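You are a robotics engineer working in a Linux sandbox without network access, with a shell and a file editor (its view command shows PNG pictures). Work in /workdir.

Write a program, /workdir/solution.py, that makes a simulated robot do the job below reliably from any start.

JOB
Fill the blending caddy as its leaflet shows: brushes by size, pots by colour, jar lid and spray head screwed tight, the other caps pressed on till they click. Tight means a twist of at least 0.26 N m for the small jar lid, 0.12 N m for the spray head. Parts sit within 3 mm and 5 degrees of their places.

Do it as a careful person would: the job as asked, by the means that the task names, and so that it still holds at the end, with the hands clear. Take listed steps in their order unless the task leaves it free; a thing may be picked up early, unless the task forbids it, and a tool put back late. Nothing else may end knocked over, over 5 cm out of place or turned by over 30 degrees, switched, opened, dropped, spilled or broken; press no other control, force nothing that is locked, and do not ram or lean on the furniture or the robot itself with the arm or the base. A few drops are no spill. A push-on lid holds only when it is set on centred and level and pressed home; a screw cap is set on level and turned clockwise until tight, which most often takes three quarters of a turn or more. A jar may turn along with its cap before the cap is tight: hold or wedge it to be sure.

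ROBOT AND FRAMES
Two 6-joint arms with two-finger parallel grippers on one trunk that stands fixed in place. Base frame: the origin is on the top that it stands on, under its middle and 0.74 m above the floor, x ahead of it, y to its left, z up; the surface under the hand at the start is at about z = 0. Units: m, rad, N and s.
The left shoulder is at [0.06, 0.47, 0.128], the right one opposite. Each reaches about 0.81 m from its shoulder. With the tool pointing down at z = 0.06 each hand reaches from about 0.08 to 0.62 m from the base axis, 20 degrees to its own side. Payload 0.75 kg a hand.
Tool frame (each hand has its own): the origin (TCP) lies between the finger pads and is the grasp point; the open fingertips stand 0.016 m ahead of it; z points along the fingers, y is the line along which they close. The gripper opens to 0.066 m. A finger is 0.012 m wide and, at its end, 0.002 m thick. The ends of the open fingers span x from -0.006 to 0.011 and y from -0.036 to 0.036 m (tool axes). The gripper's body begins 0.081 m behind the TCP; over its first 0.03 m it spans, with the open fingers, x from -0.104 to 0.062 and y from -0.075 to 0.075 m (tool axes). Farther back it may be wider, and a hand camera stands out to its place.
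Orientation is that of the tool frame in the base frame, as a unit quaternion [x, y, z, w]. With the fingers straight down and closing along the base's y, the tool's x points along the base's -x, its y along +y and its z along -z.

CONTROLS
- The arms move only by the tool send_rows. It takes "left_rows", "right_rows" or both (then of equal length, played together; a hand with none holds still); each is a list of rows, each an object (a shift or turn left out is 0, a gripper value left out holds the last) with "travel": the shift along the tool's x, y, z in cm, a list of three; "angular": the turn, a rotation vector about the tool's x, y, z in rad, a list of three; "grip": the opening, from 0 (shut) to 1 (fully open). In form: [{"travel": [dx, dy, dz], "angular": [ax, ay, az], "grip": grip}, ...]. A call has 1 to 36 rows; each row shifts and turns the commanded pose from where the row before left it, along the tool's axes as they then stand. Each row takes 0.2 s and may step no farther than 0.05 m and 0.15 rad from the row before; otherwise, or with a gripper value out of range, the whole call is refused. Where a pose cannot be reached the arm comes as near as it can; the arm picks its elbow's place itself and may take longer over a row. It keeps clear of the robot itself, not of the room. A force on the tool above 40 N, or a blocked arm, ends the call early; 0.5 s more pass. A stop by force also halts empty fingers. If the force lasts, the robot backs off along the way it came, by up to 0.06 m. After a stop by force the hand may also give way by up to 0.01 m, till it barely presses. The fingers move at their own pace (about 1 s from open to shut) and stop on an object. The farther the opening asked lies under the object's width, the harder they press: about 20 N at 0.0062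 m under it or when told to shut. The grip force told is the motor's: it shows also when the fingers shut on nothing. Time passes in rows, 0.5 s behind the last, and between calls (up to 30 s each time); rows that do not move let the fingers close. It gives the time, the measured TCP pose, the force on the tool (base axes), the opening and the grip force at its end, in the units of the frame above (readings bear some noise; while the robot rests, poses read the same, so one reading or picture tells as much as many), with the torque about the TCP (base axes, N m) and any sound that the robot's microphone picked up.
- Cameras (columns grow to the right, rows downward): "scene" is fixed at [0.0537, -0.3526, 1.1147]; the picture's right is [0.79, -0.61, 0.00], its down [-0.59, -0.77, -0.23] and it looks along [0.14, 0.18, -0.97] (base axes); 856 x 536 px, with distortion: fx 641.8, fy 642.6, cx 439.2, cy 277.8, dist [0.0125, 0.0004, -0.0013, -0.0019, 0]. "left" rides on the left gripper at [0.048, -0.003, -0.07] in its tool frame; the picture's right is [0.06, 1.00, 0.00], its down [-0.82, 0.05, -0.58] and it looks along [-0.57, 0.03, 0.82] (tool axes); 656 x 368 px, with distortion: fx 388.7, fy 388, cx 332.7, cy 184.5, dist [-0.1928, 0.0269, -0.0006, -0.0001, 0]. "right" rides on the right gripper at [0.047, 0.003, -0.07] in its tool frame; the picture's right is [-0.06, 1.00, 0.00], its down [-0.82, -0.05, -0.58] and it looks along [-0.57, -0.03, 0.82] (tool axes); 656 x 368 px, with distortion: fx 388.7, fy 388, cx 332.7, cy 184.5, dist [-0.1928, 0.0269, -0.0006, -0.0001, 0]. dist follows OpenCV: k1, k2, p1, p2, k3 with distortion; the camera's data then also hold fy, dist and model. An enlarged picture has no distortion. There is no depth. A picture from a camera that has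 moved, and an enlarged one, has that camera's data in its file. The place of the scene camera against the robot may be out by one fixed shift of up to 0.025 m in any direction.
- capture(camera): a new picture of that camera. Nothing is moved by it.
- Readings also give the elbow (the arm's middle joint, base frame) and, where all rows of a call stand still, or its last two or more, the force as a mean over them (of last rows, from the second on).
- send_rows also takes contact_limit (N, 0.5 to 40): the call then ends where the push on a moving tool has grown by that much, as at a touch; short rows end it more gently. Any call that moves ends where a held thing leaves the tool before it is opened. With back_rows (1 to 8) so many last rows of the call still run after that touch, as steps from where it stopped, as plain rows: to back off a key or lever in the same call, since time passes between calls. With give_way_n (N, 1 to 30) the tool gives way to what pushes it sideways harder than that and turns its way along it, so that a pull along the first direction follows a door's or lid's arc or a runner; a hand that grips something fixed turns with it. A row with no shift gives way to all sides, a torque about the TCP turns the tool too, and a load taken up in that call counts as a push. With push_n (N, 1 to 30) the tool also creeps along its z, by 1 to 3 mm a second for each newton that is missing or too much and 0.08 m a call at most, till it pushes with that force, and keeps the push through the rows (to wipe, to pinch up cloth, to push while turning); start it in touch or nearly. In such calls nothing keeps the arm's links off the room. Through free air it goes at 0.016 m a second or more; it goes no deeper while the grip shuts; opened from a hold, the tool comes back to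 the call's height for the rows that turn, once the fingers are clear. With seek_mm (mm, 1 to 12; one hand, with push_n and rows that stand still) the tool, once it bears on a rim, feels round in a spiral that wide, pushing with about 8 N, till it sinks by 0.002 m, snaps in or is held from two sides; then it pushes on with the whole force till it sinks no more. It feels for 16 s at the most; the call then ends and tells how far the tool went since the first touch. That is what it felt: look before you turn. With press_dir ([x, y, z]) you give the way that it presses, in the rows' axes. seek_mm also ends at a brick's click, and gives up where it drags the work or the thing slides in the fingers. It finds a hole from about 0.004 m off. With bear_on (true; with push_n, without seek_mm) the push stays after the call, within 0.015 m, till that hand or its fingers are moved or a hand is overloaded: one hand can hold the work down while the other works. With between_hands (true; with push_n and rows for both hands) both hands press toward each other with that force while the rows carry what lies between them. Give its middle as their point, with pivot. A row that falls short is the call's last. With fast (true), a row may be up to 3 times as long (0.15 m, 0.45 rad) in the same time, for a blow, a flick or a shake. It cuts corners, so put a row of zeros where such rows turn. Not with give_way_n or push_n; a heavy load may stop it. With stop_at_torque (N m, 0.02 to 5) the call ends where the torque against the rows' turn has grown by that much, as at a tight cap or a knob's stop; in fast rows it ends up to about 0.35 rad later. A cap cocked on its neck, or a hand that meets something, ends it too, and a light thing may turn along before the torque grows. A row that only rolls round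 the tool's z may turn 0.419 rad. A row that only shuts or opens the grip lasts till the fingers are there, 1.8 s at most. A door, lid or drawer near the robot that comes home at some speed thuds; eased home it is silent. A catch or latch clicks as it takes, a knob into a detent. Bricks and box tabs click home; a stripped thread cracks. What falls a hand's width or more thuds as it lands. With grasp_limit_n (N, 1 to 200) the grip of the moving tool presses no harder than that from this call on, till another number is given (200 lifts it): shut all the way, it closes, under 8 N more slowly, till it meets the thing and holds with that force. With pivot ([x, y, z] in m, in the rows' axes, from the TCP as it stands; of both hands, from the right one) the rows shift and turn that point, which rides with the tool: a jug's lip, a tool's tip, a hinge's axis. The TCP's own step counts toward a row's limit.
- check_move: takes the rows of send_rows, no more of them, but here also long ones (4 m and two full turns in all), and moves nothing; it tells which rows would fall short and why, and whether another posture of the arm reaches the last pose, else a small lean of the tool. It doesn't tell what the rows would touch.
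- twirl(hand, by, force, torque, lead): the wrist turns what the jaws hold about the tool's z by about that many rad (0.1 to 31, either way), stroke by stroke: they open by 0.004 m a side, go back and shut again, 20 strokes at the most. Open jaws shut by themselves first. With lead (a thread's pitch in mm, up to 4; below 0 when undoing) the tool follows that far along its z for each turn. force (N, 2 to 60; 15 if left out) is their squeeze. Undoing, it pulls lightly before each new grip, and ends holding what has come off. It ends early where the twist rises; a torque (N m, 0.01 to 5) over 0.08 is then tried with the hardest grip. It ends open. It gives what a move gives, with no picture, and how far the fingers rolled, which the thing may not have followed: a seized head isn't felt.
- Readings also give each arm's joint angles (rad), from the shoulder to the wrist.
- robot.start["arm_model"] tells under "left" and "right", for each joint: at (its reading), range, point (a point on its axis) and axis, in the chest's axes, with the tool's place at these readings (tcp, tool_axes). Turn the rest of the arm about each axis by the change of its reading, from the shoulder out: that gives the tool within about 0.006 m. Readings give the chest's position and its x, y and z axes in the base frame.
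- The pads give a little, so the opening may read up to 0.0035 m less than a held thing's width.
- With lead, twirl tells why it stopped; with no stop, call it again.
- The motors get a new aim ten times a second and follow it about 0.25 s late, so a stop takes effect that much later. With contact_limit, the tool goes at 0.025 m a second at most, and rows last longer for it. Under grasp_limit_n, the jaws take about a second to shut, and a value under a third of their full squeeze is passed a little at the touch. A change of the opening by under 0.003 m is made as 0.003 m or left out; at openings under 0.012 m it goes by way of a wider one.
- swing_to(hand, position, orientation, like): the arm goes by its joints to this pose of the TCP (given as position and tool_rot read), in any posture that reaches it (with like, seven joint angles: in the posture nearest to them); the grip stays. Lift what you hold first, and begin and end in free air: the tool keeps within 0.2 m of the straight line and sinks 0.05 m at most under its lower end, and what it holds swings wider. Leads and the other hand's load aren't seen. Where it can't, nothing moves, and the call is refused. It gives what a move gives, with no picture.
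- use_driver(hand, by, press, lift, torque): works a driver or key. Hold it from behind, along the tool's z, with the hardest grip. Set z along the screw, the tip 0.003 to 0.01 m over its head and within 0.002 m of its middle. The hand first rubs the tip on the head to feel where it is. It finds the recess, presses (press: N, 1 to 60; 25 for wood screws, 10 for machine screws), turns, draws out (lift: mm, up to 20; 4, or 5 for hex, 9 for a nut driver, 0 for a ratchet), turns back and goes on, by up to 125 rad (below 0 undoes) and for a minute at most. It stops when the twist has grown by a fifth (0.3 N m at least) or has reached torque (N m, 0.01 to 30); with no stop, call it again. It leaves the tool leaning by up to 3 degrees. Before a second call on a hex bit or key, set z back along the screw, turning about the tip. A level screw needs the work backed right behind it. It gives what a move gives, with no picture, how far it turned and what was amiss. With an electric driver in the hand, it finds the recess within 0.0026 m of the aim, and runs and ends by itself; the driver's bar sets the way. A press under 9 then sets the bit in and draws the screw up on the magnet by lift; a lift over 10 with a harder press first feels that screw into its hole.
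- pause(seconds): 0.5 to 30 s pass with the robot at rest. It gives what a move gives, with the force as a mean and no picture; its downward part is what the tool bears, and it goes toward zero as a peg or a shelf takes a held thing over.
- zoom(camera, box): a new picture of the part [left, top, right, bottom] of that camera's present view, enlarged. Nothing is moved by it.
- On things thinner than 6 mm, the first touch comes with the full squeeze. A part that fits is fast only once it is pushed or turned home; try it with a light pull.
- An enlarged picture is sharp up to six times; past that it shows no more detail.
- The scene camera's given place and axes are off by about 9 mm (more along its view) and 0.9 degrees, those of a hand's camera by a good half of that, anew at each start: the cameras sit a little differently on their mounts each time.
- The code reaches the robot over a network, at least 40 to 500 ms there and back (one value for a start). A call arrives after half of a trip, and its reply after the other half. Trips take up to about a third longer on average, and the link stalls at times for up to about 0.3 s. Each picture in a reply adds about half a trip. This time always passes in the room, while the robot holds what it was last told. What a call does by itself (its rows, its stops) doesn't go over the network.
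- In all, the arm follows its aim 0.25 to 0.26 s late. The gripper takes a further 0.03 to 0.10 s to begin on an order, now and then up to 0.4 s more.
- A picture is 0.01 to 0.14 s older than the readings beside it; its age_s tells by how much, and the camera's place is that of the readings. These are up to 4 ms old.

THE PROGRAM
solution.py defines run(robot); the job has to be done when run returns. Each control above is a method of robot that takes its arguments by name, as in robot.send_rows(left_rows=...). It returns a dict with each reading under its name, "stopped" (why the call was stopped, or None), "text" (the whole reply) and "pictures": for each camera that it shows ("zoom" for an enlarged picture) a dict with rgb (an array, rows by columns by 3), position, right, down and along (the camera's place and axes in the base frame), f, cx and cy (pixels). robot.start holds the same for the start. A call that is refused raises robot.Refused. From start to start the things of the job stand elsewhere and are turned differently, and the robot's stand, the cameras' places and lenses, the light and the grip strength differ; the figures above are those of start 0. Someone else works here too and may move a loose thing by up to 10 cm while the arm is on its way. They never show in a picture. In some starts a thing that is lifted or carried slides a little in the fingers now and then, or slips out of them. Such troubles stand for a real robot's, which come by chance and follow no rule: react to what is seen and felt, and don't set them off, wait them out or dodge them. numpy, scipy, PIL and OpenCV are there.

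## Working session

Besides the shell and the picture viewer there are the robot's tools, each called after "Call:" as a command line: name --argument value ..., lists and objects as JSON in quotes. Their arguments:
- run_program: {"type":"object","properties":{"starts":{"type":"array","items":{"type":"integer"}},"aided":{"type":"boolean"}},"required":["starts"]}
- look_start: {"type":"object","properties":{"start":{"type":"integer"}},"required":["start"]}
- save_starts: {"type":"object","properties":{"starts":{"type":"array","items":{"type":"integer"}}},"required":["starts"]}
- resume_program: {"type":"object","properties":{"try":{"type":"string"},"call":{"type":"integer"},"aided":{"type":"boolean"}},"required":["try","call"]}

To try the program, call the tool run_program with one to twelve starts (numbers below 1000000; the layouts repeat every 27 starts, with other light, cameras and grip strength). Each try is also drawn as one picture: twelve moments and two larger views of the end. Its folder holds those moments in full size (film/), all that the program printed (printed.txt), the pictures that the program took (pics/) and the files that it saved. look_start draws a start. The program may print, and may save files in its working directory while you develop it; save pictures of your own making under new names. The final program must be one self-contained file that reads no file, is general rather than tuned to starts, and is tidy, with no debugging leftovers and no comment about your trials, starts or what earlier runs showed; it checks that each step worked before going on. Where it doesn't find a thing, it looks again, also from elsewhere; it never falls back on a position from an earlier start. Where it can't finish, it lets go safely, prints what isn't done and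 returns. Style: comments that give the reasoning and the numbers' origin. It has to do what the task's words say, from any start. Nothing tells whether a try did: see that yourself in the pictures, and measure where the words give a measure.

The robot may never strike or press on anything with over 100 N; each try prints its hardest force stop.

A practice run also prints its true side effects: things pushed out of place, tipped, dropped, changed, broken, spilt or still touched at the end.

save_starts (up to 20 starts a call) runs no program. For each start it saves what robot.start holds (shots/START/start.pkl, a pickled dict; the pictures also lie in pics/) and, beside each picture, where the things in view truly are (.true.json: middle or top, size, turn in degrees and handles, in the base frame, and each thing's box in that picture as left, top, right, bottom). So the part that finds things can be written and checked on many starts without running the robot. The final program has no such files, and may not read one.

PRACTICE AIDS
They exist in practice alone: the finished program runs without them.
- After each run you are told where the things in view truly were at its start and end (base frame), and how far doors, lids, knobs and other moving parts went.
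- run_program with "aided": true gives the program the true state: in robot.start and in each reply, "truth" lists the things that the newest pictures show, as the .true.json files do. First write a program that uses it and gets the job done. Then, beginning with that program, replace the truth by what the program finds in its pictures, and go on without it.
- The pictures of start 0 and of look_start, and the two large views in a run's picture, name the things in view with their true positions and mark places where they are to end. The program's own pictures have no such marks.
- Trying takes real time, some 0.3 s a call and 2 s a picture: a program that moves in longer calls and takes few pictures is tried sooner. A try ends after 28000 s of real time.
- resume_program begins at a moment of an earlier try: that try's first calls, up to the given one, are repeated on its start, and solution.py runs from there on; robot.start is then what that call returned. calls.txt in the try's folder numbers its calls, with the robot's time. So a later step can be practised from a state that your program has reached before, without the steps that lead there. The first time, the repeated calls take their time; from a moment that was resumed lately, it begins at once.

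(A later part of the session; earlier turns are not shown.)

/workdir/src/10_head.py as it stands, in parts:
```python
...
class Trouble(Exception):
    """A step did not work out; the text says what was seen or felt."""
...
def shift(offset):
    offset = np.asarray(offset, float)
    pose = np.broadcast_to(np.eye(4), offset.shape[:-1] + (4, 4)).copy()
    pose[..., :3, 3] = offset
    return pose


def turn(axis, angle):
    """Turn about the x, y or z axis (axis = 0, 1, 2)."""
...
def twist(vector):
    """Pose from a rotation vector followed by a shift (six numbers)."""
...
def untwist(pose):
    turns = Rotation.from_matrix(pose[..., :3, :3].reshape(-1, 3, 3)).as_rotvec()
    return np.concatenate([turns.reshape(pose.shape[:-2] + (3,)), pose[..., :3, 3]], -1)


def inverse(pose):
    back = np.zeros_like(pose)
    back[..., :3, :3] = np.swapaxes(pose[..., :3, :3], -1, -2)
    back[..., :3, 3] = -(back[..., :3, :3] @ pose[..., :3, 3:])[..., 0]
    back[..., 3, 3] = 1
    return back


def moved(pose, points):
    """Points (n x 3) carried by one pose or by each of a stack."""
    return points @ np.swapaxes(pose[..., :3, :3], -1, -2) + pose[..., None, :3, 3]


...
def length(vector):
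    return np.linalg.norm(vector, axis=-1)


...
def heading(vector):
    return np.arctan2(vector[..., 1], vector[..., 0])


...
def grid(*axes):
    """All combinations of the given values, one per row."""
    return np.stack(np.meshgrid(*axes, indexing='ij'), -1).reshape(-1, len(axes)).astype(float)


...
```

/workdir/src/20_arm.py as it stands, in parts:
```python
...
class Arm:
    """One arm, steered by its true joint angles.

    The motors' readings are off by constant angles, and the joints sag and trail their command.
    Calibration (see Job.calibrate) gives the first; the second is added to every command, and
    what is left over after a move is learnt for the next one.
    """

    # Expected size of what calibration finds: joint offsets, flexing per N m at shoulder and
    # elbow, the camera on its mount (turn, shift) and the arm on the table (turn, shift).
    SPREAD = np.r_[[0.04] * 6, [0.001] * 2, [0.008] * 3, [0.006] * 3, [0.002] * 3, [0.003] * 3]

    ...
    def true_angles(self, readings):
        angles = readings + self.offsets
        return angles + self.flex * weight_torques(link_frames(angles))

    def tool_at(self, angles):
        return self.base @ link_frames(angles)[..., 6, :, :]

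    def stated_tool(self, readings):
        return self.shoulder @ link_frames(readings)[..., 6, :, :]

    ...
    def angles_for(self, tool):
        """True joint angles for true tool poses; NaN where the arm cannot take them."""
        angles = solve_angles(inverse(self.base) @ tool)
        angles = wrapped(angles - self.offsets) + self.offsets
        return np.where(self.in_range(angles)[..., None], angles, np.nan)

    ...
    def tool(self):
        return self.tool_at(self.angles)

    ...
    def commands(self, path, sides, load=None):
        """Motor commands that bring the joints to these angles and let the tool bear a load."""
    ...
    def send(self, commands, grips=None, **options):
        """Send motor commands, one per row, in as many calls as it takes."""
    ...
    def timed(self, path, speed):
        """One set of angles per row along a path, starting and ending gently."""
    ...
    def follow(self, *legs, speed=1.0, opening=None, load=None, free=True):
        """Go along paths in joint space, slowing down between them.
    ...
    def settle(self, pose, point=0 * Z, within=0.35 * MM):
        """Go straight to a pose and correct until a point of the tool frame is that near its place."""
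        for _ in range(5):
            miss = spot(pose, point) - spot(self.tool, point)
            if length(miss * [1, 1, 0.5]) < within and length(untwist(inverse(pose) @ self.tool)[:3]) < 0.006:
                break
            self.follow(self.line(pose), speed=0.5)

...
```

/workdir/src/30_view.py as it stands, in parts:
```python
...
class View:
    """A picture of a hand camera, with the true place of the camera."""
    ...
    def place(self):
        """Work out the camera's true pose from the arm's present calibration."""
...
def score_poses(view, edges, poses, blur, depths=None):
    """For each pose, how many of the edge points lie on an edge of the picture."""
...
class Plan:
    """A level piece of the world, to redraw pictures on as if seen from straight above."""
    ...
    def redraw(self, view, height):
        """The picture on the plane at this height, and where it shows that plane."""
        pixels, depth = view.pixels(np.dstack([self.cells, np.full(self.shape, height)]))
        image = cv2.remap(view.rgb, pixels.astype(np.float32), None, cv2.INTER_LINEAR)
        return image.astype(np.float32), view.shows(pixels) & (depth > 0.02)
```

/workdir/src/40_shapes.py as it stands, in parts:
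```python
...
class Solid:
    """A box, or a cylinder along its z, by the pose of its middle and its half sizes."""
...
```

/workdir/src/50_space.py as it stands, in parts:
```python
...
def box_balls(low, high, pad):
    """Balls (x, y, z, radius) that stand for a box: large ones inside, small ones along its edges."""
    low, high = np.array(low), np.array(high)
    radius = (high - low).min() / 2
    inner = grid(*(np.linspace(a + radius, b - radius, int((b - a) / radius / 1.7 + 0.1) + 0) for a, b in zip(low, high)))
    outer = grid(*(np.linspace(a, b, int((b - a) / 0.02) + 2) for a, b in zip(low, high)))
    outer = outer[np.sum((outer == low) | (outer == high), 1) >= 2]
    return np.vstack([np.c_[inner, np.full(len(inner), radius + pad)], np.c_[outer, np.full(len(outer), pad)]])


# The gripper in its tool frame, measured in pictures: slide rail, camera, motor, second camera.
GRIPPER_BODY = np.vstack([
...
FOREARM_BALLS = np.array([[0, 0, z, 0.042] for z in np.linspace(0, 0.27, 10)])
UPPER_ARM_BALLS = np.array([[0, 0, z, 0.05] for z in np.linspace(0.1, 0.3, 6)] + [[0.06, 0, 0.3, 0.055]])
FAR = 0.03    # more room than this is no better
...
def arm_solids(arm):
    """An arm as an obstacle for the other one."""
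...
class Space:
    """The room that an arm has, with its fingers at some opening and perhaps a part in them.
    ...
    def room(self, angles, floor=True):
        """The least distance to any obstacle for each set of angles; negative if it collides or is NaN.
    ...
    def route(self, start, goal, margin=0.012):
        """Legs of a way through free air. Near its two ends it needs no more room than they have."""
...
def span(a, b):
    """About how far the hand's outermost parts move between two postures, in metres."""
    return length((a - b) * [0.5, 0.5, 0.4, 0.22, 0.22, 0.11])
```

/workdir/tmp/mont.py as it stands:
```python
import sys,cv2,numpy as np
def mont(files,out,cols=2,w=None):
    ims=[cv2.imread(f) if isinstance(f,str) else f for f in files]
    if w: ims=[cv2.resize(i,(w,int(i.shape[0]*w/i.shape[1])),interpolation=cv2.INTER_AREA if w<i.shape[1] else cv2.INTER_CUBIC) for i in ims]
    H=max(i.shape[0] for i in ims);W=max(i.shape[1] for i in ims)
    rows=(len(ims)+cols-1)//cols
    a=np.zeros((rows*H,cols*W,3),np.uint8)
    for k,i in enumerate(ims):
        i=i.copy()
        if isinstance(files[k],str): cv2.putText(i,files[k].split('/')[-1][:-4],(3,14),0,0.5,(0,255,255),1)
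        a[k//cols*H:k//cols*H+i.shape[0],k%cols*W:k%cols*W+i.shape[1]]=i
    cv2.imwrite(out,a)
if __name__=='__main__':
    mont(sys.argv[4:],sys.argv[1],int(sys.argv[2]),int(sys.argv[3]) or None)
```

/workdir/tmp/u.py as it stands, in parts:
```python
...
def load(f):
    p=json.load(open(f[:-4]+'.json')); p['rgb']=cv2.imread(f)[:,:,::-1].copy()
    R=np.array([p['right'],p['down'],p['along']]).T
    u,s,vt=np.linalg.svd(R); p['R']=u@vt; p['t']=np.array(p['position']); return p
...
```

View /workdir/tmp/a.png

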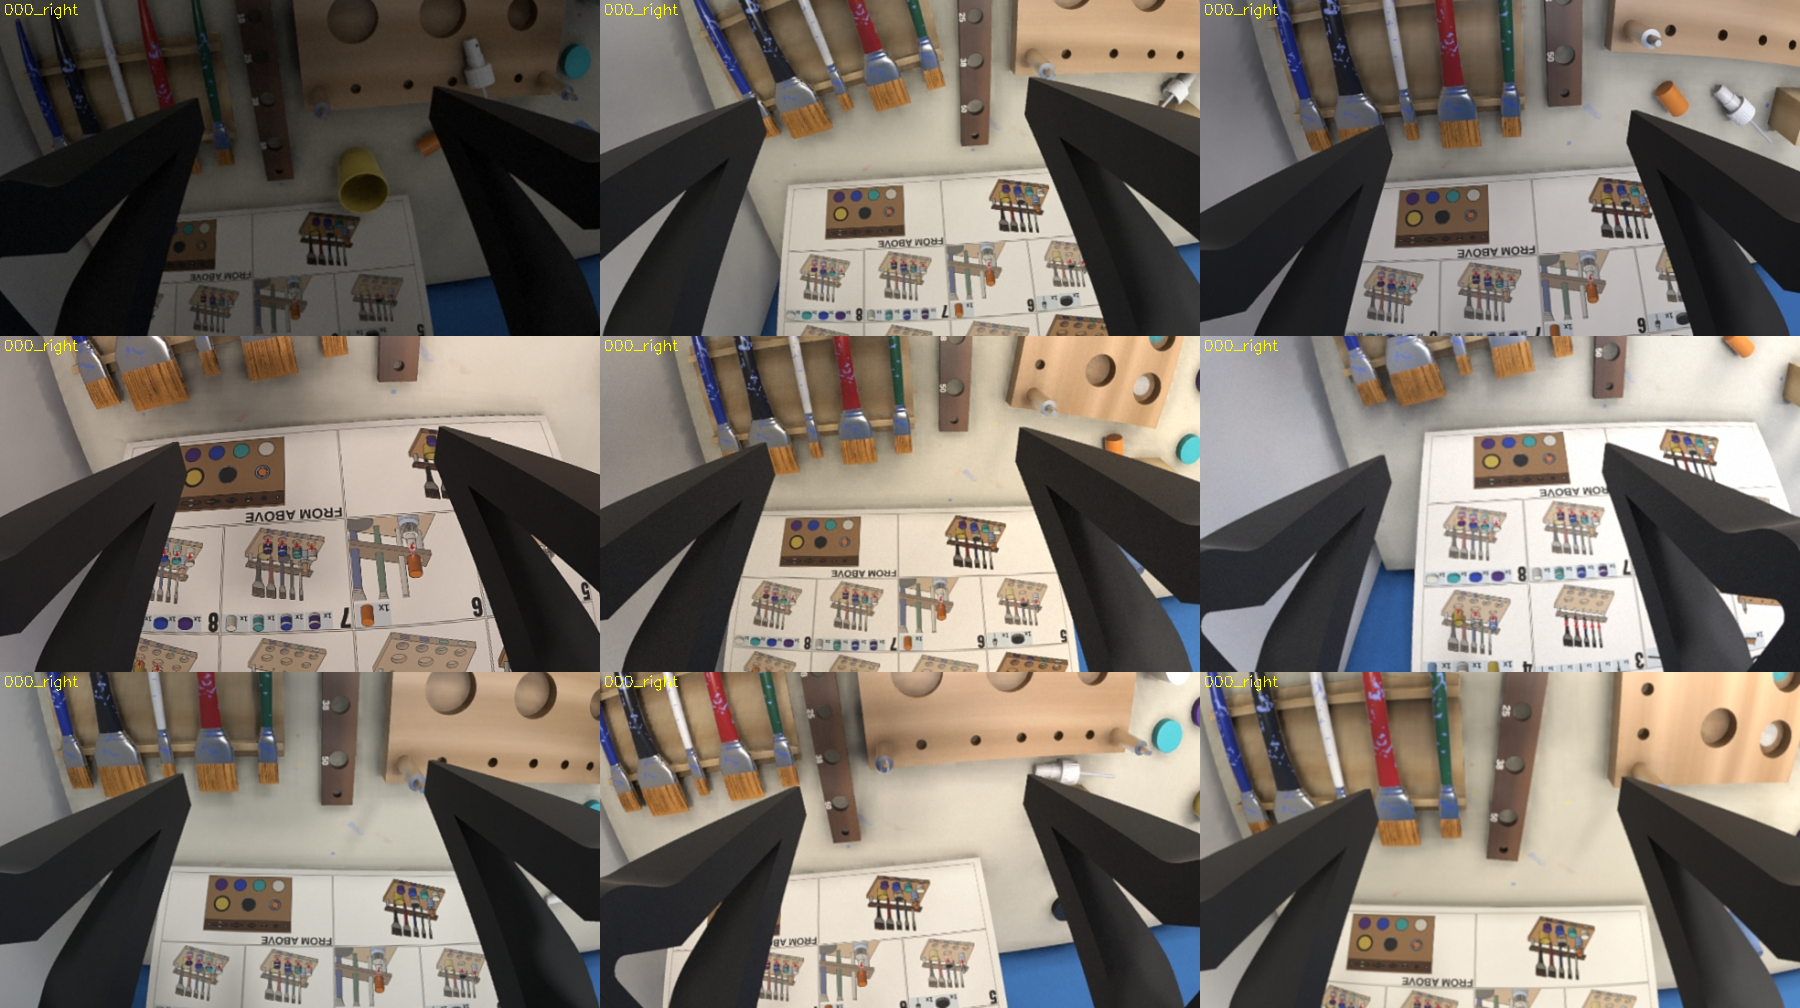

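```bash
cd /workdir
python3 - <<'E'
import re
s=open('src/50_space.py').read()
s=s.replace("for z in np.linspace(0.1, 0.3, 6)]","for z in np.linspace(0.18, 0.3, 4)]")
s=s.replace("int((b - a) / radius / 1.7 + 0.1) + 0)","int((b - a) / radius / 1.7 + 0.1))")
open('src/50_space.py','w').write(s)
E
cat > src/60_find.py <<'E'
# ------------------------------------------------------------------------------------------------
# Finding things in the survey pictures
# ------------------------------------------------------------------------------------------------

TABLE = (-0.12, -0.82), (0.72, 0.42)    # the part of the table that the hands can reach


def edge_directions(image, seen, blur=0.8):
    """Edge direction as cosine and sine of twice its angle, scaled to 1 for any clear edge."""
    logs = cv2.GaussianBlur(np.log(image + 20), (0, 0), blur)
    gx, gy = (cv2.Sobel(logs, cv2.CV_32F, dx, 1 - dx) / 8 for dx in (0, 1))
    seen = cv2.erode(seen.astype(np.float32), np.ones((7, 7), np.uint8))
    xx, yy, xy = (gx * gx).mean(2), (gy * gy).mean(2), (gx * gy).mean(2)
    scale = seen / (xx + yy + 0.012 ** 2)
    return (xx - yy) * scale, 2 * xy * scale, seen


def ring_scores(directions, radius, width):
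    """At each cell, the share of a circle round it that lies on an edge, and the share in sight."""
    offsets = np.arange(-int(radius + 2 * width + 1), int(radius + 2 * width + 1) + 1)
    x, y = np.meshgrid(offsets, offsets, indexing='ij')
    ring = np.exp(-0.5 * ((np.hypot(x, y) - radius) / width) ** 2)
    ring, angle = ring / ring.sum(), 2 * np.arctan2(y, x)
    cosine, sine, seen = (cv2.filter2D(layer, -1, ring * factor, borderType=cv2.BORDER_CONSTANT)
                          for layer, factor in zip(directions, (np.cos(angle), np.sin(angle), 1)))
    return cosine + sine, seen


def search_caddy(view):
    """The pose on the table at which the caddy's twelve holes match a picture best, and the match."""
    plan = Plan(*TABLE, 2 * MM)
    directions = edge_directions(*plan.redraw(view, CADDY.TOP))
    holes = np.array(list(CADDY.HOLES.values()))
    rings = {radius: np.pad(ring_scores(directions, radius / plan.step, 1.2)[0], 80) for radius in set(holes[:, 2])}
    best = 0, np.eye(4)
    for yaw in np.arange(0, 360, 2) * DEG:
        cells = np.rint(moved(turn(2, yaw), holes) / plan.step).astype(int) + 80
        score = sum(rings[radius][i:i + plan.shape[0], j:j + plan.shape[1]]
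                    for (i, j, _), radius in zip(cells, holes[:, 2]))
        cell = np.unravel_index(score.argmax(), plan.shape)
        if score[cell] > best[0]:
            best = score[cell], shift([*plan.cells[cell], 0]) @ turn(2, yaw)
    return best


def sight_caddy(view, pose, slack):
    """The caddy's pose as one picture shows it, if the camera's aim is off by up to slack (rad)."""
    steps = np.arange(-slack, slack + 1e-6, 0.012)
    tries = view.pose @ twist(grid(steps, steps, [-slack / 3, 0, slack / 3], [0], [0], [0])) @ inverse(view.pose) @ pose
    pose = tries[score_poses(view, CADDY.outline, tries, 3).argmax()]
    fit = Fit([view], CADDY, pose, np.r_[[0.1] * 3, [0.03] * 3], (10, 7, 5, 3, 2, 1.5))
    return fit if fit.count > 90 and fit.share > 0.6 else None


class Sighting:
    """The caddy's pose in the frame of a camera, with weights that say how sure each direction is."""

    def __init__(self, view, fit):
        self.arm, self.readings = view.arm, view.readings
        self.mount = inverse(view.arm.stated_tool(view.readings)) @ view.stated
        self.caddy = inverse(view.pose) @ fit.pose
        carry = untwist(self.caddy @ twist(np.eye(6) * 1e-6) @ inverse(self.caddy)).T / 1e-6
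        # The arm repeats a posture to about 0.5 mrad and 0.15 mm.
        covariance = carry @ fit.covariance @ carry.T + np.diag(np.r_[[5e-4] * 3, [1.5e-4] * 3] ** 2)
        self.weights = np.linalg.cholesky(np.linalg.inv(covariance)).T


def adjust(arms, sightings, caddy):
    """Calibrate the arms so that all sightings show the caddy at one place, flat on the table."""
    count = len(Arm.SPREAD)
    stacks = [[np.array([getattr(one, name) for one in sightings if one.arm is arm])
               for name in ('readings', 'mount', 'caddy', 'weights')] for arm in arms]

    def misses(values):
        pose = caddy @ twist(np.r_[0, 0, values[:3], 0])
        found = []
        for arm, errors, (readings, mounts, seen, weights) in zip(arms, values[3:].reshape(-1, count), stacks):
            arm.calibrate(errors)
            found.append(errors / Arm.SPREAD)
            if len(readings):
                cameras = arm.tool_at(arm.true_angles(readings)) @ mounts @ arm.mount_error
                found.append((weights @ untwist(inverse(cameras) @ pose @ inverse(seen))[..., None]).ravel())
        return np.concatenate(found)

    values = np.concatenate([np.zeros(3)] + [arm.errors for arm in arms])
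    for loss in ('linear', 'soft_l1'):
        values = least_squares(misses, values, x_scale=0.01, loss=loss, f_scale=2, max_nfev=15).x
    return caddy @ twist(np.r_[0, 0, values[:3], 0]), misses(values)


E
cat > src/70_cell.py <<'E'
# ------------------------------------------------------------------------------------------------
# The workplace: both arms, what is known about the table, and ways to look at it
# ------------------------------------------------------------------------------------------------

DOWN = turn(1, np.pi)    # fingers down, closing along y, the camera on the side of the shoulder


class Workplace:
    def __init__(self, robot):
        self.robot = robot
        self.left, self.right = self.arms = Arm(robot, 'left'), Arm(robot, 'right')
        self.caddy = None
        self.wall = -0.615      # y of the wall on the right, at its nearest until it has been seen
        self.leaflet = None
        self.parts = {}
        self.views = []         # the survey pictures
        self.sightings = []

    def other(self, arm):
        return self.left if arm is self.right else self.right

    def furniture(self):
        """The fixed things in the arms' way. The towel rail belongs to the wall; the rest to the robot."""
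        world = np.eye(4)
        solids = [box(world, [-1, -1.5, -1], [1.5, self.wall, 1]), box(world, [0.7, -1.5, -1], [1.5, 1.5, 1]),
                  rod([0.005, self.wall + 0.064, 0.366], [-0.5, self.wall + 0.064, 0.366], 0.008),
                  rod([0, 0, 0], [0, 0, 0.06], 0.05), rod([0, 0, 0.03], [-0.15, 0, 0.55], 0.025),
                  rod([-0.11, 0, 0.56], [-0.11, 0, 0.78], 0.09), box(world, [0.53, 0.36, 0], [0.7, 0.9, 0.26])]
        for arm in self.arms:
            solids += [box(arm.shoulder, [-0.2, -0.11, -0.128], [0.11, 0.11, -0.06]),
                       Solid(arm.shoulder, [0.07, 0.07, 0.05], True)]
        if self.leaflet is None:
            solids.append(box(shift([0.46, 0, 0]) @ turn(1, 38 * DEG), [0, -0.8, 0], [0.2, -0.05, 0.32]))
        return solids

    def obstacles(self, arm, without=()):
        solids = self.furniture() + arm_solids(self.other(arm))
        if not self.parts:
            # Until the parts are found, the whole table counts as covered up to the tallest of them.
            return solids + [box(np.eye(4), [-0.1, -0.8, 0], [0.7, 0.8, 0.115])]
        return solids

    def space(self, arm, opening=None, without=()):
        return Space(arm, self.obstacles(arm, without), arm.opening if opening is None else opening)

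    def go(self, arm, angles, opening=None):
        """Take an arm through free air to a posture."""
        widest = max(arm.opening, opening or 0)
        arm.follow(*self.space(arm, widest).route(arm.angles, angles), opening=opening)

    def park(self, arm):
        """Out of the other arm's way, in front of its own shoulder."""
        angles = arm.angles_for(shift([0.34, 0.48 if arm is self.left else -0.42, 0.3]) @ DOWN)
        if span(arm.angles, angles) > 0.03:
            self.go(arm, angles)

    def picture(self, arm):
        return View(self.robot.capture(camera=arm.name)['pictures'][arm.name], arm)

    def viewpoints(self, arm, target, distances, tilts, opening):
        """Free postures that aim the arm's camera at a point, and how far from plumb it looks in each."""
        distance, tilt, side, roll = grid(distances, np.array(tilts) * DEG, np.arange(12) * 30 * DEG,
                                          np.arange(12) * 30 * DEG).T
        cameras = (shift(target) @ turn(2, side) @ turn(1, np.pi - tilt) @ turn(2, roll + side)
                   @ shift(-distance[:, None] * Z))
        angles = arm.angles_for(cameras @ inverse(arm.mount))
        free = self.space(arm, opening).room(angles) > 0.015
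        return angles[free], tilt[free]

    def survey(self):
        """Pictures of the whole table from above. Shut fingers hide the least of it."""
        rows = {self.left: [(0.04, 0.25), (0.27, 0.27), (0.5, 0.25), (0.52, 0.05), (0.29, 0.07), (0.1, 0.06)],
                self.right: [(0.3, -0.62), (0.3, -0.44), (0.5, -0.32), (0.5, -0.12), (0.3, -0.08),
                             (0.28, -0.26), (0.08, -0.14)]}
        for arm, targets in rows.items():
            self.park(self.other(arm))
            for target in targets:
                angles, tilts = self.viewpoints(arm, [*target, 0], [0.3, 0.36], [0, 12, 24, 36, 48], 0)
                if len(angles):
                    self.go(arm, angles[np.argmin(0.5 * tilts + span(angles, arm.angles))], 0)
                    self.views.append(self.picture(arm))

    def calibrate(self):
        """Look at the caddy from many postures of each arm, and work out how the readings are off."""
        score, self.caddy, view = max(((*search_caddy(view), view) for view in self.views), key=lambda found: found[0])
        fit = sight_caddy(view, self.caddy, 0.036)
        if fit is None:
            raise Trouble('the caddy is not in sight')
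        self.note(view, fit)
        for arm, count in ((self.right, 12), (self.left, 8)):
            self.park(self.other(arm))
            pool, _ = self.viewpoints(arm, self.caddy[:3, 3], [0.22, 0.29], [5, 20, 35, 48], 0)
            # Postures as unlike each other as can be, visited nearest first.
            chosen = [pool[np.argmin(span(pool, arm.angles))]]
            while len(chosen) < count:
                apart = length((pool[:, None] - np.array(chosen)) * [2, 1.5, 1.5, 1, 1.5, 0.5]).min(1)
                chosen.append(pool[apart.argmax()])
            while chosen:
                self.go(arm, chosen.pop(np.argmin(span(np.array(chosen), arm.angles))), 0)
                view = self.picture(arm)
                known = sum(one.arm is arm for one in self.sightings)
                fit = sight_caddy(view, self.caddy, 0.144 if known < 3 else 0.048)
                if fit is not None:
                    self.note(view, fit)
        for view in self.views:
            view.place()

    def note(self, view, fit):
        self.sightings.append(Sighting(view, fit))
        self.caddy, self.misses = adjust(self.arms, self.sightings, self.caddy)


E
cat > dev/harness.py <<'E'
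# ---- development harness (not part of the final program) ----
import pickle, time, traceback, os, zlib
np.set_printoptions(precision=4, suppress=True, linewidth=180)


class Spy:
    def __init__(self, robot, calls=0):
        self.robot, self.calls, self.start, self.Refused = robot, calls, robot.start, robot.Refused
        self.t0, self.spent, self.now, self.last, self.pics = time.time(), 0, 0, robot.start, 0

    def __getattr__(self, name):
        def call(**kw):
            self.calls += 1
            t = time.time()
            r = getattr(self.robot, name)(**kw)
            self.spent += time.time() - t
            self.now = r.get('time', self.now); self.last = r
            self.pics += name in ('capture', 'zoom')
            return r
        return call

    def stamp(self):
        return f'[c{self.calls} p{self.pics} sim {self.now:.0f} real {time.time() - self.t0:.0f} wait {self.spent:.0f}]'


class Packer(pickle.Pickler):
    def persistent_id(self, o):
        return 'robot' if isinstance(o, Spy) else None

    def reducer_override(self, o):
        if isinstance(o, type) and o.__name__ in globals() and globals()[o.__name__] is o and o.__module__ == Spy.__module__:
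            return str, ('CLASS:' + o.__name__,)
        return NotImplemented


def freeze(o, memo=None):
    """Plain-data copy of the program's objects."""
    memo = {} if memo is None else memo
    if id(o) in memo: return memo[id(o)][0]
    if isinstance(o, Spy): return {'__class': 'robot'}
    if type(o).__module__ == Spy.__module__:
        for k, v in list(globals().items()) + [(('SHAPES', k), v) for k, v in globals().get('SHAPES', {}).items()]:
            if v is o: return {'__class': 'global', 'name': k}
        d = {'__class': type(o).__name__}; memo[id(o)] = d, o
        for k, v in vars(o).items():
            if k == 'fingers': continue
            d[k] = {'__class': 'png', 'data': cv2.imencode('.png', v)[1].tobytes()} if k == 'rgb' else freeze(v, memo)
        return d
    if isinstance(o, dict): return {k: freeze(v, memo) for k, v in o.items()}
    if isinstance(o, (list, tuple)): return type(o)(freeze(v, memo) for v in o)
    return o


def thaw(d, robot=None, memo=None, top=True):
    memo = {} if memo is None else memo
    def go(d):
        if id(d) in memo: return memo[id(d)]
        if isinstance(d, dict) and '__class' in d:
            c = d['__class']
            if c == 'robot': return robot
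            if c == 'png': return cv2.imdecode(np.frombuffer(d['data'], np.uint8), 1)
            if c == 'global': return SHAPES[d['name'][1]] if isinstance(d['name'], tuple) else globals()[d['name']]
            o = object.__new__(globals()[c if c != 'Workplace' or 'Job' not in globals() else 'Job']); memo[id(d)] = o
            for k, v in d.items():
                if k != '__class': setattr(o, k, go(v))
            return o
        if isinstance(d, dict): return {k: go(v) for k, v in d.items()}
        if isinstance(d, (list, tuple)): return type(d)(go(v) for v in d)
        return d
    o = go(d)
    for v in memo.values():
        if isinstance(v, View):
            pose = v.pose
            if not getattr(v, 'keep', False): v.place()
    return o


def dump(name, o):
    pickle.dump(freeze(o), open(name, 'wb'))


def undump(name, robot=None):
    return thaw(pickle.load(open(name, 'rb')), robot)


E
python3 - <<'E'
s=open('/workdir/dev/harness.py').read()
a=s.index('class Packer'); b=s.index('def freeze')
open('/workdir/dev/harness.py','w').write(s[:a]+s[b:])
E
cat > build.py <<'E'
"""build.py [dev/exp.py]  -> solution.py (with harness if an experiment is given); always writes dev/lib.py"""
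import sys,glob
body=''.join(open(f).read() for f in sorted(glob.glob('/workdir/src/*.py')))
h=open('/workdir/dev/harness.py').read()
open('/workdir/dev/lib.py','w').write(body+'\n\n'+h)
if len(sys.argv)>1:
    if sys.argv[1]=='final': open('/workdir/solution.py','w').write(body.rstrip()+'\n')
    else: open('/workdir/solution.py','w').write(body+'\n\n'+h+open(sys.argv[1]).read())
E
cat > dev/t_fake.py <<'E'
import sys; sys.path.insert(0,'/workdir/dev')
from lib import *
class Fake:
    class Refused(Exception): pass
    def __init__(s,n): s.start=pickle.load(open(f'/workdir/shots/{n}/start.pkl','rb'))
if __name__=='__main__':
  for n in (0,7,9,12):
    w=Workplace(Fake(n))
    for a in w.arms:
        v=View(w.robot.start['pictures'][a.name],a)
        print(a.name,a.readings,a.tool[:3,3]-w.robot.start[a.name+'_position'],untwist(a.stated_mount),w.space(a).room(a.angles))
        t=time.time(); sc,p=search_caddy(v); print(sc,p[:3,3],heading(p[:3,0])/DEG,time.time()-t)
        t=time.time(); f=sight_caddy(v,p,.144); print(f and (f.count,f.share,untwist(f.pose)),time.time()-t)
        im=v.rgb.copy(); im[v.fingers>0,0]=160; cv2.imwrite(f'/workdir/tmp/f_{n}_{a.name}.png',im[:,:,::-1])
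    t=time.time(); an,ti=w.viewpoints(w.right,[.3,-.62,0],[.3,.36],[0,12,24,36,48],0); print(len(an),ti.min(),time.time()-t)
    t=time.time(); legs=w.space(w.right).route(w.right.angles,an[0]); print([len(l) for l in legs],time.time()-t, [len(w.right.timed(l,1)) for l in legs])
E
python3 build.py; python3 dev/t_fake.py; python3 tmp/mont.py tmp/a.png 3 600 tmp/f_*.png
```

```text
left [-1.1186  0.7229  0.5075 -0.0019  1.9363 -1.108 ] [-0.  0. -0.] [-0.4906 -0.4599  1.4573  0.0474 -0.0024 -0.0687] 0.03
2.3203857 [0.368 0.098 0.   ] 70.0 0.27018237113952637
None 0.18391633033752441
right [ 0.6273 -0.2384  1.5884  0.0002  1.8098  0.627 ] [ 0. -0.  0.] [-0.4697 -0.4977  1.5736  0.0472  0.0031 -0.0695] -0.010357282204790166
3.4070125 [ 0.296 -0.18   0.   ] -86.0 0.22670722007751465
(128, 0.757396449704142, array([ 0.013 , -0.0586, -1.5267,  0.2985, -0.1769, -0.0092])) 0.15591144561767578
70 0.20943951023931956 0.09038114547729492
[52] 0.007880210876464844 [13]
left [-1.1094  0.6386  0.6594 -0.0018  1.8676 -1.1   ] [-0.  0. -0.] [-0.49   -0.4592  1.4593  0.0476 -0.0024 -0.0691] 0.03
2.7232077 [ 0.228 -0.16   0.   ] -91.99999999999999 0.22887730598449707
None 0.14766335487365723
right [ 0.1253 -0.0924  1.6163 -0.0004  1.6348  0.122 ] [-0.  0.  0.] [-0.4681 -0.4957  1.5757  0.0475  0.0031 -0.0699] 0.029156923512343835
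2.4147866 [ 0.474 -0.51   0.   ] -90.00000000000001 0.22641897201538086
None 0.1488485336303711
66 0.20943951023931956 0.08865761756896973
[31] 0.006898164749145508 [13]
left [ 0.0044 -0.0647  1.7349 -0.0003  1.4917  0.005 ] [-0.  0.  0.] [-0.4881 -0.4601  1.461   0.0477 -0.0035 -0.0689] 0.03
1.3016875 [0.548 0.414 0.   ] -146.00000000000003 0.22399544715881348
None 0.15057635307312012
right [ 0.2568 -0.339   1.5727 -0.0021  1.9248  0.255 ] [-0.  0. -0.] [-0.4681 -0.4974  1.5787  0.0473  0.0026 -0.0694] 0.0014738880529226728
2.5168538 [ 0.242 -0.182  0.   ] 172.0 0.22439861297607422
(110, 0.9322033898305084, array([-0.0256,  0.0041,  3.001 ,  0.2424, -0.1846,  0.0005])) 0.14262938499450684
71 0.20943951023931956 0.08876657485961914
[40] 0.007443666458129883 [13]
left [ 0.003  -0.0644  1.7345 -0.      1.4913  0.005 ] [-0.  0.  0.] [-0.4897 -0.4621  1.4607  0.0473 -0.0031 -0.0696] 0.03
0.8242465 [0.63  0.312 0.   ] -12.00000000000003 0.23665213584899902
None 0.1851487159729004
right [ 0.1465 -0.1328  1.4297 -0.0023  1.8623  0.145 ] [0. 0. 0.] [-0.4682 -0.4979  1.5774  0.0471  0.0029 -0.0694] 0.02353973047420309
2.6747255 [ 0.494 -0.506  0.   ] 2.0 0.23660612106323242
None 0.16395187377929688
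70 0.20943951023931956 0.09743022918701172
[37] 0.007183551788330078 [13]
```

View /workdir/tmp/a.png

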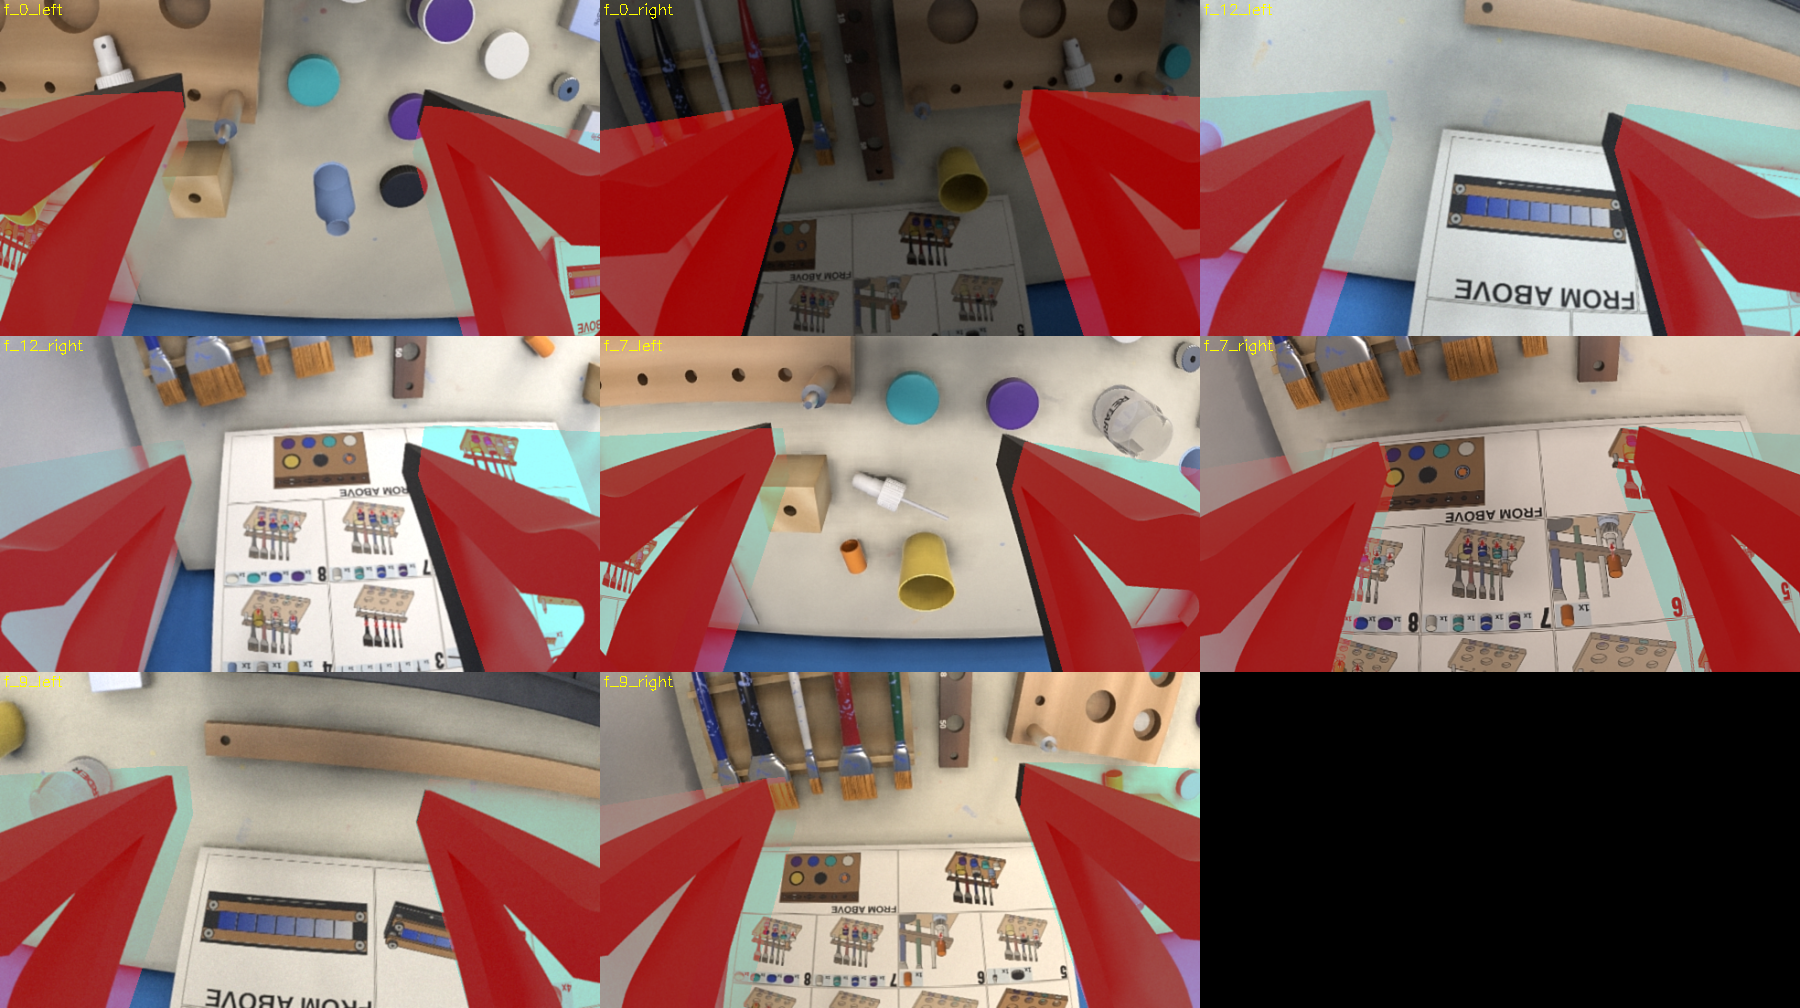

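```bash
cd /workdir
cat > dev/e1.py <<'E'
def run(robot):
    robot = Spy(robot); w = Workplace(robot)
    print(os.getcwd(), os.path.exists('/workdir/dev/lib.py'))
    truth = robot.start.get('truth')
    old = Arm.learn
    def learn(self, *a):
        print(' miss', self.name, ((self.goal - self.angles) * 1e3).round(1), ((self.tool_at(self.goal) - self.tool)[:3, 3] * 1e3).round(1)); old(self, *a)
    Arm.learn = learn
    extra = []
    try:
        w.survey(); print('survey', robot.stamp())
        w.calibrate(); print('cal', robot.stamp(), len(w.sightings), np.median(abs(w.misses)), untwist(w.caddy))
        for a in w.arms: print(a.name, (a.errors[:8] / DEG).round(2), (a.errors[8:] * 1e3).round(1))
        w.park(w.left); a = w.right
        for tgt in ([0, -.6, .36], [0, -.6, .36], [0.05, -.47, .1], [0, 0, .2], [0, 0, .3], [.3, -.7, .1]):
            an, ti = w.viewpoints(a, tgt, [.3, .36, .42], [60, 75, 90, 105], 0)
            if len(an):
                prev = [v.eye for v in extra] or [Z]
                far = length((a.tool_at(an) @ a.mount)[:, None, :3, 3] - np.array(prev)).min(1)
                w.go(a, an[np.argmax(far - .15 * span(an, a.angles))], 0); extra.append(w.picture(a))
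        rng = np.random.default_rng(0)
        for k in range(4):
            T = shift([rng.uniform(.2, .4), rng.uniform(-.35, 0), .2]) @ turn(2, rng.uniform(-1, 1)) @ turn(1, np.pi - rng.uniform(0, .5))
            w.go(a, a.angles_for(T)); print('settle'); a.settle(T); print('down'); a.settle(shift(-.03 * Z) @ T)
            print('side'); a.settle(shift([.001, .001, -.03]) @ T)
    except Exception: traceback.print_exc()
    print(robot.stamp())
    dump('w.pkl', dict(w=w, extra=extra, truth=truth))
E
python3 build.py dev/e1.py
```

```text
(no output)
```

Call:
run_program --starts '[0,12]' --aided true

```text
start 0: the program ran to its end; ended at 72 s after 30 calls; force stops 0; side effects: none; picture: runs/011_start0/film.png
truly, at the start (base frame, m): blending caddy middle [0.295, -0.17, 0.045], turned -90.0 degrees; white paint pot middle [0.265, 0.032, 0.022], turned -83.0 degrees; teal paint pot middle [0.208, 0.104, 0.022], turned -146.0 degrees; blue paint pot middle [0.17, 0.043, 0.022], turned -89.0 degrees; purple paint pot middle [0.282, 0.102, 0.022], turned -91.0 degrees; small mist bottle middle [0.459, 0.052, 0.037], turned -173.0 degrees; small retarder jar middle [0.407, 0.203, 0.031], turned -96.0 degrees; rinse cup middle [0.477, -0.259, 0.033], turned -83.0 degrees; brush bridge middle [0.345, -0.355, 0.005], turned 0.0 degrees; white blending brush middle [0.343, -0.514, 0.018], turned 88.0 degrees; green blending brush middle [0.348, -0.411, 0.019], turned 88.0 degrees; blue blending brush middle [0.341, -0.621, 0.02], turned 88.0 degrees; red blending brush middle [0.351, -0.465, 0.021], turned 88.0 degrees; black blending brush middle [0.349, -0.569, 0.021], turned 88.0 degrees; white pot lid middle [0.309, 0.18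, 0.006], turned -82.0 degrees; teal pot lid middle [0.357, 0.02, 0.006], turned -90.0 degrees
truly, at the end (base frame, m): blending caddy middle [0.295, -0.17, 0.045], turned -90.0 degrees; white paint pot middle [0.265, 0.032, 0.022], turned -83.0 degrees; teal paint pot middle [0.208, 0.104, 0.022], turned -146.0 degrees; blue paint pot middle [0.17, 0.043, 0.022], turned -89.0 degrees; purple paint pot middle [0.282, 0.102, 0.022], turned -91.0 degrees; small mist bottle middle [0.459, 0.052, 0.037], turned -173.0 degrees; small retarder jar middle [0.407, 0.203, 0.031], turned -96.0 degrees; rinse cup middle [0.477, -0.259, 0.033], turned -83.0 degrees; brush bridge middle [0.345, -0.355, 0.005], turned 0.0 degrees; white blending brush middle [0.343, -0.514, 0.018], turned 88.0 degrees; green blending brush middle [0.348, -0.411, 0.019], turned 88.0 degrees; blue blending brush middle [0.341, -0.621, 0.02], turned 88.0 degrees; red blending brush middle [0.351, -0.465, 0.021], turned 88.0 degrees; black blending brush middle [0.349, -0.569, 0.021], turned 88.0 degrees; white pot lid middle [0.309, 0.18, 0.006], turned -82.0 degrees; teal pot lid middle [0.357, 0.02, 0.006], turned -90.0 degrees
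/workdir/runs/011_start0 True
 miss right [ 0.8 -3.  -0.8  0.3  0.8  4.4] [-0.6  0.2  1.1]
 miss left [-2.3  1.4  0.5 -0.5  0.6  0.6] [-0.7  0.  -0.4]
 miss left [ 0.1 -4.2  1.8 -1.2 -1.4  2.1] [-0.4  0.4  0.6]
 miss left [ 1.6  0.8  0.4  2.  -0.7 -2.1] [ 0.7  0.9 -0.3]
 miss left [ 4.4  1.9 -1.   0.9  2.6  2.5] [ 1.8  2.2 -0.9]
 miss left [-3.6 -1.6 -4.1 -0.2  4.  -1. ] [-1.6 -0.4  1.9]
 miss left [ 2.4 -3.   1.2 -2.6  0.5 -0.7] [0.6 0.9 0.7]
 miss left [ 0.5  2.7  1.2  4.9 -2.6  1.5] [ 0.8  1.1 -1.1]
 miss right [-0.8 -1.2  2.   0.6 -2.4 -1.5] [-0.1 -0.2 -0.4]
 miss right [ 0.9  2.1 -1.5 -0.   0.4  2.1] [ 0.4  0.4 -0.1]
 miss right [-1.9  0.6  1.3  2.5  1.3 -4.6] [-0.3 -0.8 -1. ]
 miss right [-0.9 -0.7  2.   1.6 -1.   3.8] [-0.1 -0.3 -0.3]
 miss right [ 2.2  1.3 -6.  -0.6  7.3 -0.5] [-0.9  0.4  1. ]
 miss right [-0.  -0.6 -3.2 -0.9 -1.2 -4. ] [0.5 0.5 1. ]
 miss right [-0.6 -1.7  7.8 -0.8 -1.7  2.7] [-0.1 -1.4 -1.3]
survey [c30 p13 sim 71 real 37 wait 36]
Traceback (most recent call last):
  File "solution.py", line 1138, in run
    w.calibrate(); print('cal', robot.stamp(), len(w.sightings), np.median(abs(w.misses)), untwist(w.caddy))
    ~~~~~~~~~~~^^
  File "solution.py", line 1025, in calibrate
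    raise Trouble('the caddy is not in sight')
<run_path>.Trouble: the caddy is not in sight
[c30 p13 sim 71 real 40 wait 36]

start 12: the program ran to its end; ended at 354 s after 147 calls; force stops 0; side effects: none; picture: runs/011_start12/film.png
truly, at the start (base frame, m): blending caddy middle [0.201, -0.116, 0.045], turned 92.0 degrees; white paint pot middle [0.217, 0.076, 0.022], turned -94.0 degrees; teal paint pot middle [-0.043, 0.077, 0.022], turned -7.0 degrees; blue paint pot middle [0.154, 0.121, 0.022], turned -113.0 degrees; purple paint pot middle [0.216, 0.145, 0.022], turned -90.0 degrees; small mist bottle middle [0.516, 0.181, 0.037], turned -59.0 degrees; small retarder jar middle [0.339, 0.25, 0.031], turned 164.0 degrees; rinse cup middle [0.445, 0.051, 0.033], turned 28.0 degrees; brush bridge middle [0.295, -0.305, 0.005], turned 0.0 degrees; white blending brush middle [0.295, -0.473, 0.018], turned 98.0 degrees; green blending brush middle [0.282, -0.371, 0.019], turned 98.0 degrees; blue blending brush middle [0.313, -0.579, 0.02], turned 98.0 degrees; red blending brush middle [0.294, -0.423, 0.021], turned 98.0 degrees; black blending brush middle [0.311, -0.526, 0.021], turned 98.0 degrees; white pot lid middle [0.247, 0.229, 0.006], turned -94.0 degrees; teal pot lid middle [0.288, 0.085, 0.006], turned -89.0 degrees
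truly, at the end (base frame, m): blending caddy middle [0.201, -0.116, 0.045], turned 92.0 degrees; white paint pot middle [0.217, 0.076, 0.022], turned -94.0 degrees; teal paint pot middle [-0.043, 0.077, 0.022], turned -7.0 degrees; blue paint pot middle [0.154, 0.121, 0.022], turned -113.0 degrees; purple paint pot middle [0.216, 0.145, 0.022], turned -90.0 degrees; small mist bottle middle [0.516, 0.181, 0.037], turned -59.0 degrees; small retarder jar middle [0.339, 0.25, 0.031], turned 164.0 degrees; rinse cup middle [0.445, 0.051, 0.033], turned 28.0 degrees; brush bridge middle [0.295, -0.305, 0.005], turned 0.0 degrees; white blending brush middle [0.295, -0.473, 0.018], turned 98.0 degrees; green blending brush middle [0.282, -0.371, 0.019], turned 98.0 degrees; blue blending brush middle [0.313, -0.579, 0.02], turned 98.0 degrees; red blending brush middle [0.294, -0.423, 0.021], turned 98.0 degrees; black blending brush middle [0.311, -0.526, 0.021], turned 98.0 degrees; white pot lid middle [0.247, 0.229, 0.006], turned -94.0 degrees; teal pot lid middle [0.288, 0.085, 0.006], turned -89.0 degrees
miss right [ 0.2 -0.3  0.1 -1.   4.2  1.6] [-0.3 -0.8 -0. ]
 miss right [ 0.4 -0.1  0.3 -0.9  4.3  1.6] [-0.4 -0.8 -0.2]
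 miss right [ 0.   0.1 -1.8  1.   5.1 -2.4] [-0.4 -0.5  0.3]
 miss right [ 0.   0.1 -1.1  1.1 -6.3 -2.4] [0.4 1.4 0.5]
side
 miss right [-0.5  3.8 -0.5 -0.5 -4.7 -2.2] [ 0.8  0.9 -1.6]
 miss right [ 1.1  2.9  0.8 -0.8 -0.9  6.8] [-0.3  0.4 -1.7]
 miss right [ 0.2 -2.   1.7 -0.3  0.8  2.8] [-0.3 -0.5  0.5]
 miss right [ 0.1 -1.1  1.   1.5 -0.3 -0.2] [-0.4 -0.   0.2]
 miss right [ 0.3 -1.3  1.9  1.7  8.6 -0.2] [-1.3 -1.7 -0.5]
 miss right [ 1.2 -3.3  6.   0.4 -2.5 -2.3] [-0.9 -0.2 -0. ]
settle
 miss right [-0.1 -2.1  4.6 -0.1  5.7 -2.3] [-0.9 -1.7 -0.3]
 miss right [-0.1 -0.1 -6.5 -0.1  7.   2.7] [-0.2 -0.5  1.9]
 miss right [ 0.9  0.4 -6.7 -1.7 -0.6 -2.3] [0.4 1.  1.8]
 miss right [ 0.6 -0.8  5.7 -1.9 -5.1 -0.3] [ 0.1  0.1 -1.3]
 miss right [ 0.6  1.   0.4 -1.9 -1.6 -0.3] [ 0.2  0.3 -0.7]
down
 miss right [ 0.5  0.3  3.2  0.3 -3.9  0. ] [-0.2  0.4 -1.1]
 miss right [ 0.  -0.4 -8.5  0.1  3.8  0. ] [0.3 0.6 2.8]
 miss right [ 0.4  1.2 -3.5  0.2  6.   0. ] [-0.5 -0.3  0.4]
 miss right [ 0.2  1.7 -0.8  1.2 -4.6  0. ] [ 0.2  1.2 -0.6]
 miss right [ 0.1  0.8  1.8  1.1 -5.5  0. ] [ 0.1  0.9 -0.9]
side
 miss right [-0.6 -0.8  0.6  1.2  1.6 -0.8] [-0.2 -0.4  0.2]
 miss right [-1.4 -0.4  0.8  0.8 -3.4 -0.8] [ 0.7  0.2 -0. ]
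 miss right [ 1.3  0.7  4.1 -3.5  1.4 -0.8] [-0.5 -0.8 -1.6]
 miss right [ 1.   1.  -1.6 -1.6 -3.4  4.2] [ 0.3  1.  -0.1]
 miss right [-0.3  0.2  0.2  1.3  3.8  2.2] [-0.5 -0.6 -0.2]
 miss right [-2.9  2.5  5.4  2.4 -0.1 -3.1] [-0.8 -0.9 -2.6]
settle
 miss right [-2.9 -2.1 -0.8  0.4  0.7 -3.1] [ 0.3 -0.9  0.9]
 miss right [ 2.1 -1.3 -1.1 -0.1  2.   1.9] [-0.5  0.5  0.8]
 miss right [-0.9 -1.2 -1.   0.5  3.1 -2.1] [-0.4 -0.4  0.6]
 miss right [-0.8 -0.8  0.2  0.5 -1.5 -0.1] [ 0.2 -0.1  0.2]
down
 miss right [ 2.9  2.5 -2.   0.6  1.8  1.5] [-0.2  1.1 -0.3]
 miss right [ 1.9  0.8 -2.2 -3.  -0.4 -0.5] [0.6 0.3 0.4]
 miss right [-3.7 -0.9 -1.1  0.8 -1.6 -0.5] [ 0.9 -0.8  0.7]
 miss right [ 2.7  4.8 -0.7  0.5  1.9  6.5] [-0.4  0.9 -1.5]
 miss right [ 0.3  0.8 -0.4 -0.7  0.   4.5] [ 0.1  0.  -0.2]
side
 miss right [-2.   2.2 -3.8  4.1 -1.1 -7.9] [1.1 0.6 0.5]
 miss right [-0.7 -2.3  1.4  0.9 -0.8 -1.9] [-0.3 -0.2  0.4]
 miss right [-1.3 -1.6 -0.3  0.5 -0.5 -1.9] [ 0.2 -0.3  0.6]
 miss right [-1.   0.3  0.1 -0.3  1.7 -1.9] [-0.2 -0.5 -0.2]
 miss right [-1.   0.1 -0.  -0.3  1.8 -0.9] [-0.2 -0.5 -0.1]
[c147 p37 sim 353 real 175 wait 162]
```

```bash
cd /workdir
cat > dev/e2.py <<'E'
def run(robot):
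    robot = Spy(robot); w = Workplace(robot); a = w.right; log = []
    w.park(w.left)
    T = shift([.3, -.2, .2]) @ turn(2, .5) @ turn(1, np.pi - .3)
    w.go(a, a.angles_for(T))
    c0 = a.commands(a.goal, 0 * a.sides)
    def to(d, n=1):
        a.send(np.array([c0 + d * 1e-3] * n)); log.append((d + 0 * c0, (a.readings - c0) * 1e3, a.force, a.moment, robot.now))
    for d in np.r_[0:26:1.5, 24:-20:-1.5]: to(d)
    for d in (0, 30, 0, -30, 0, 20, 0, 22, 0, 25, 0, 28, 0, -10, 0, -14, 0, -18): to(d, 3)
    pickle.dump(log, open('log.pkl', 'wb')); print(robot.stamp())
E
python3 build.py dev/e2.py
```

```text
(no output)
```

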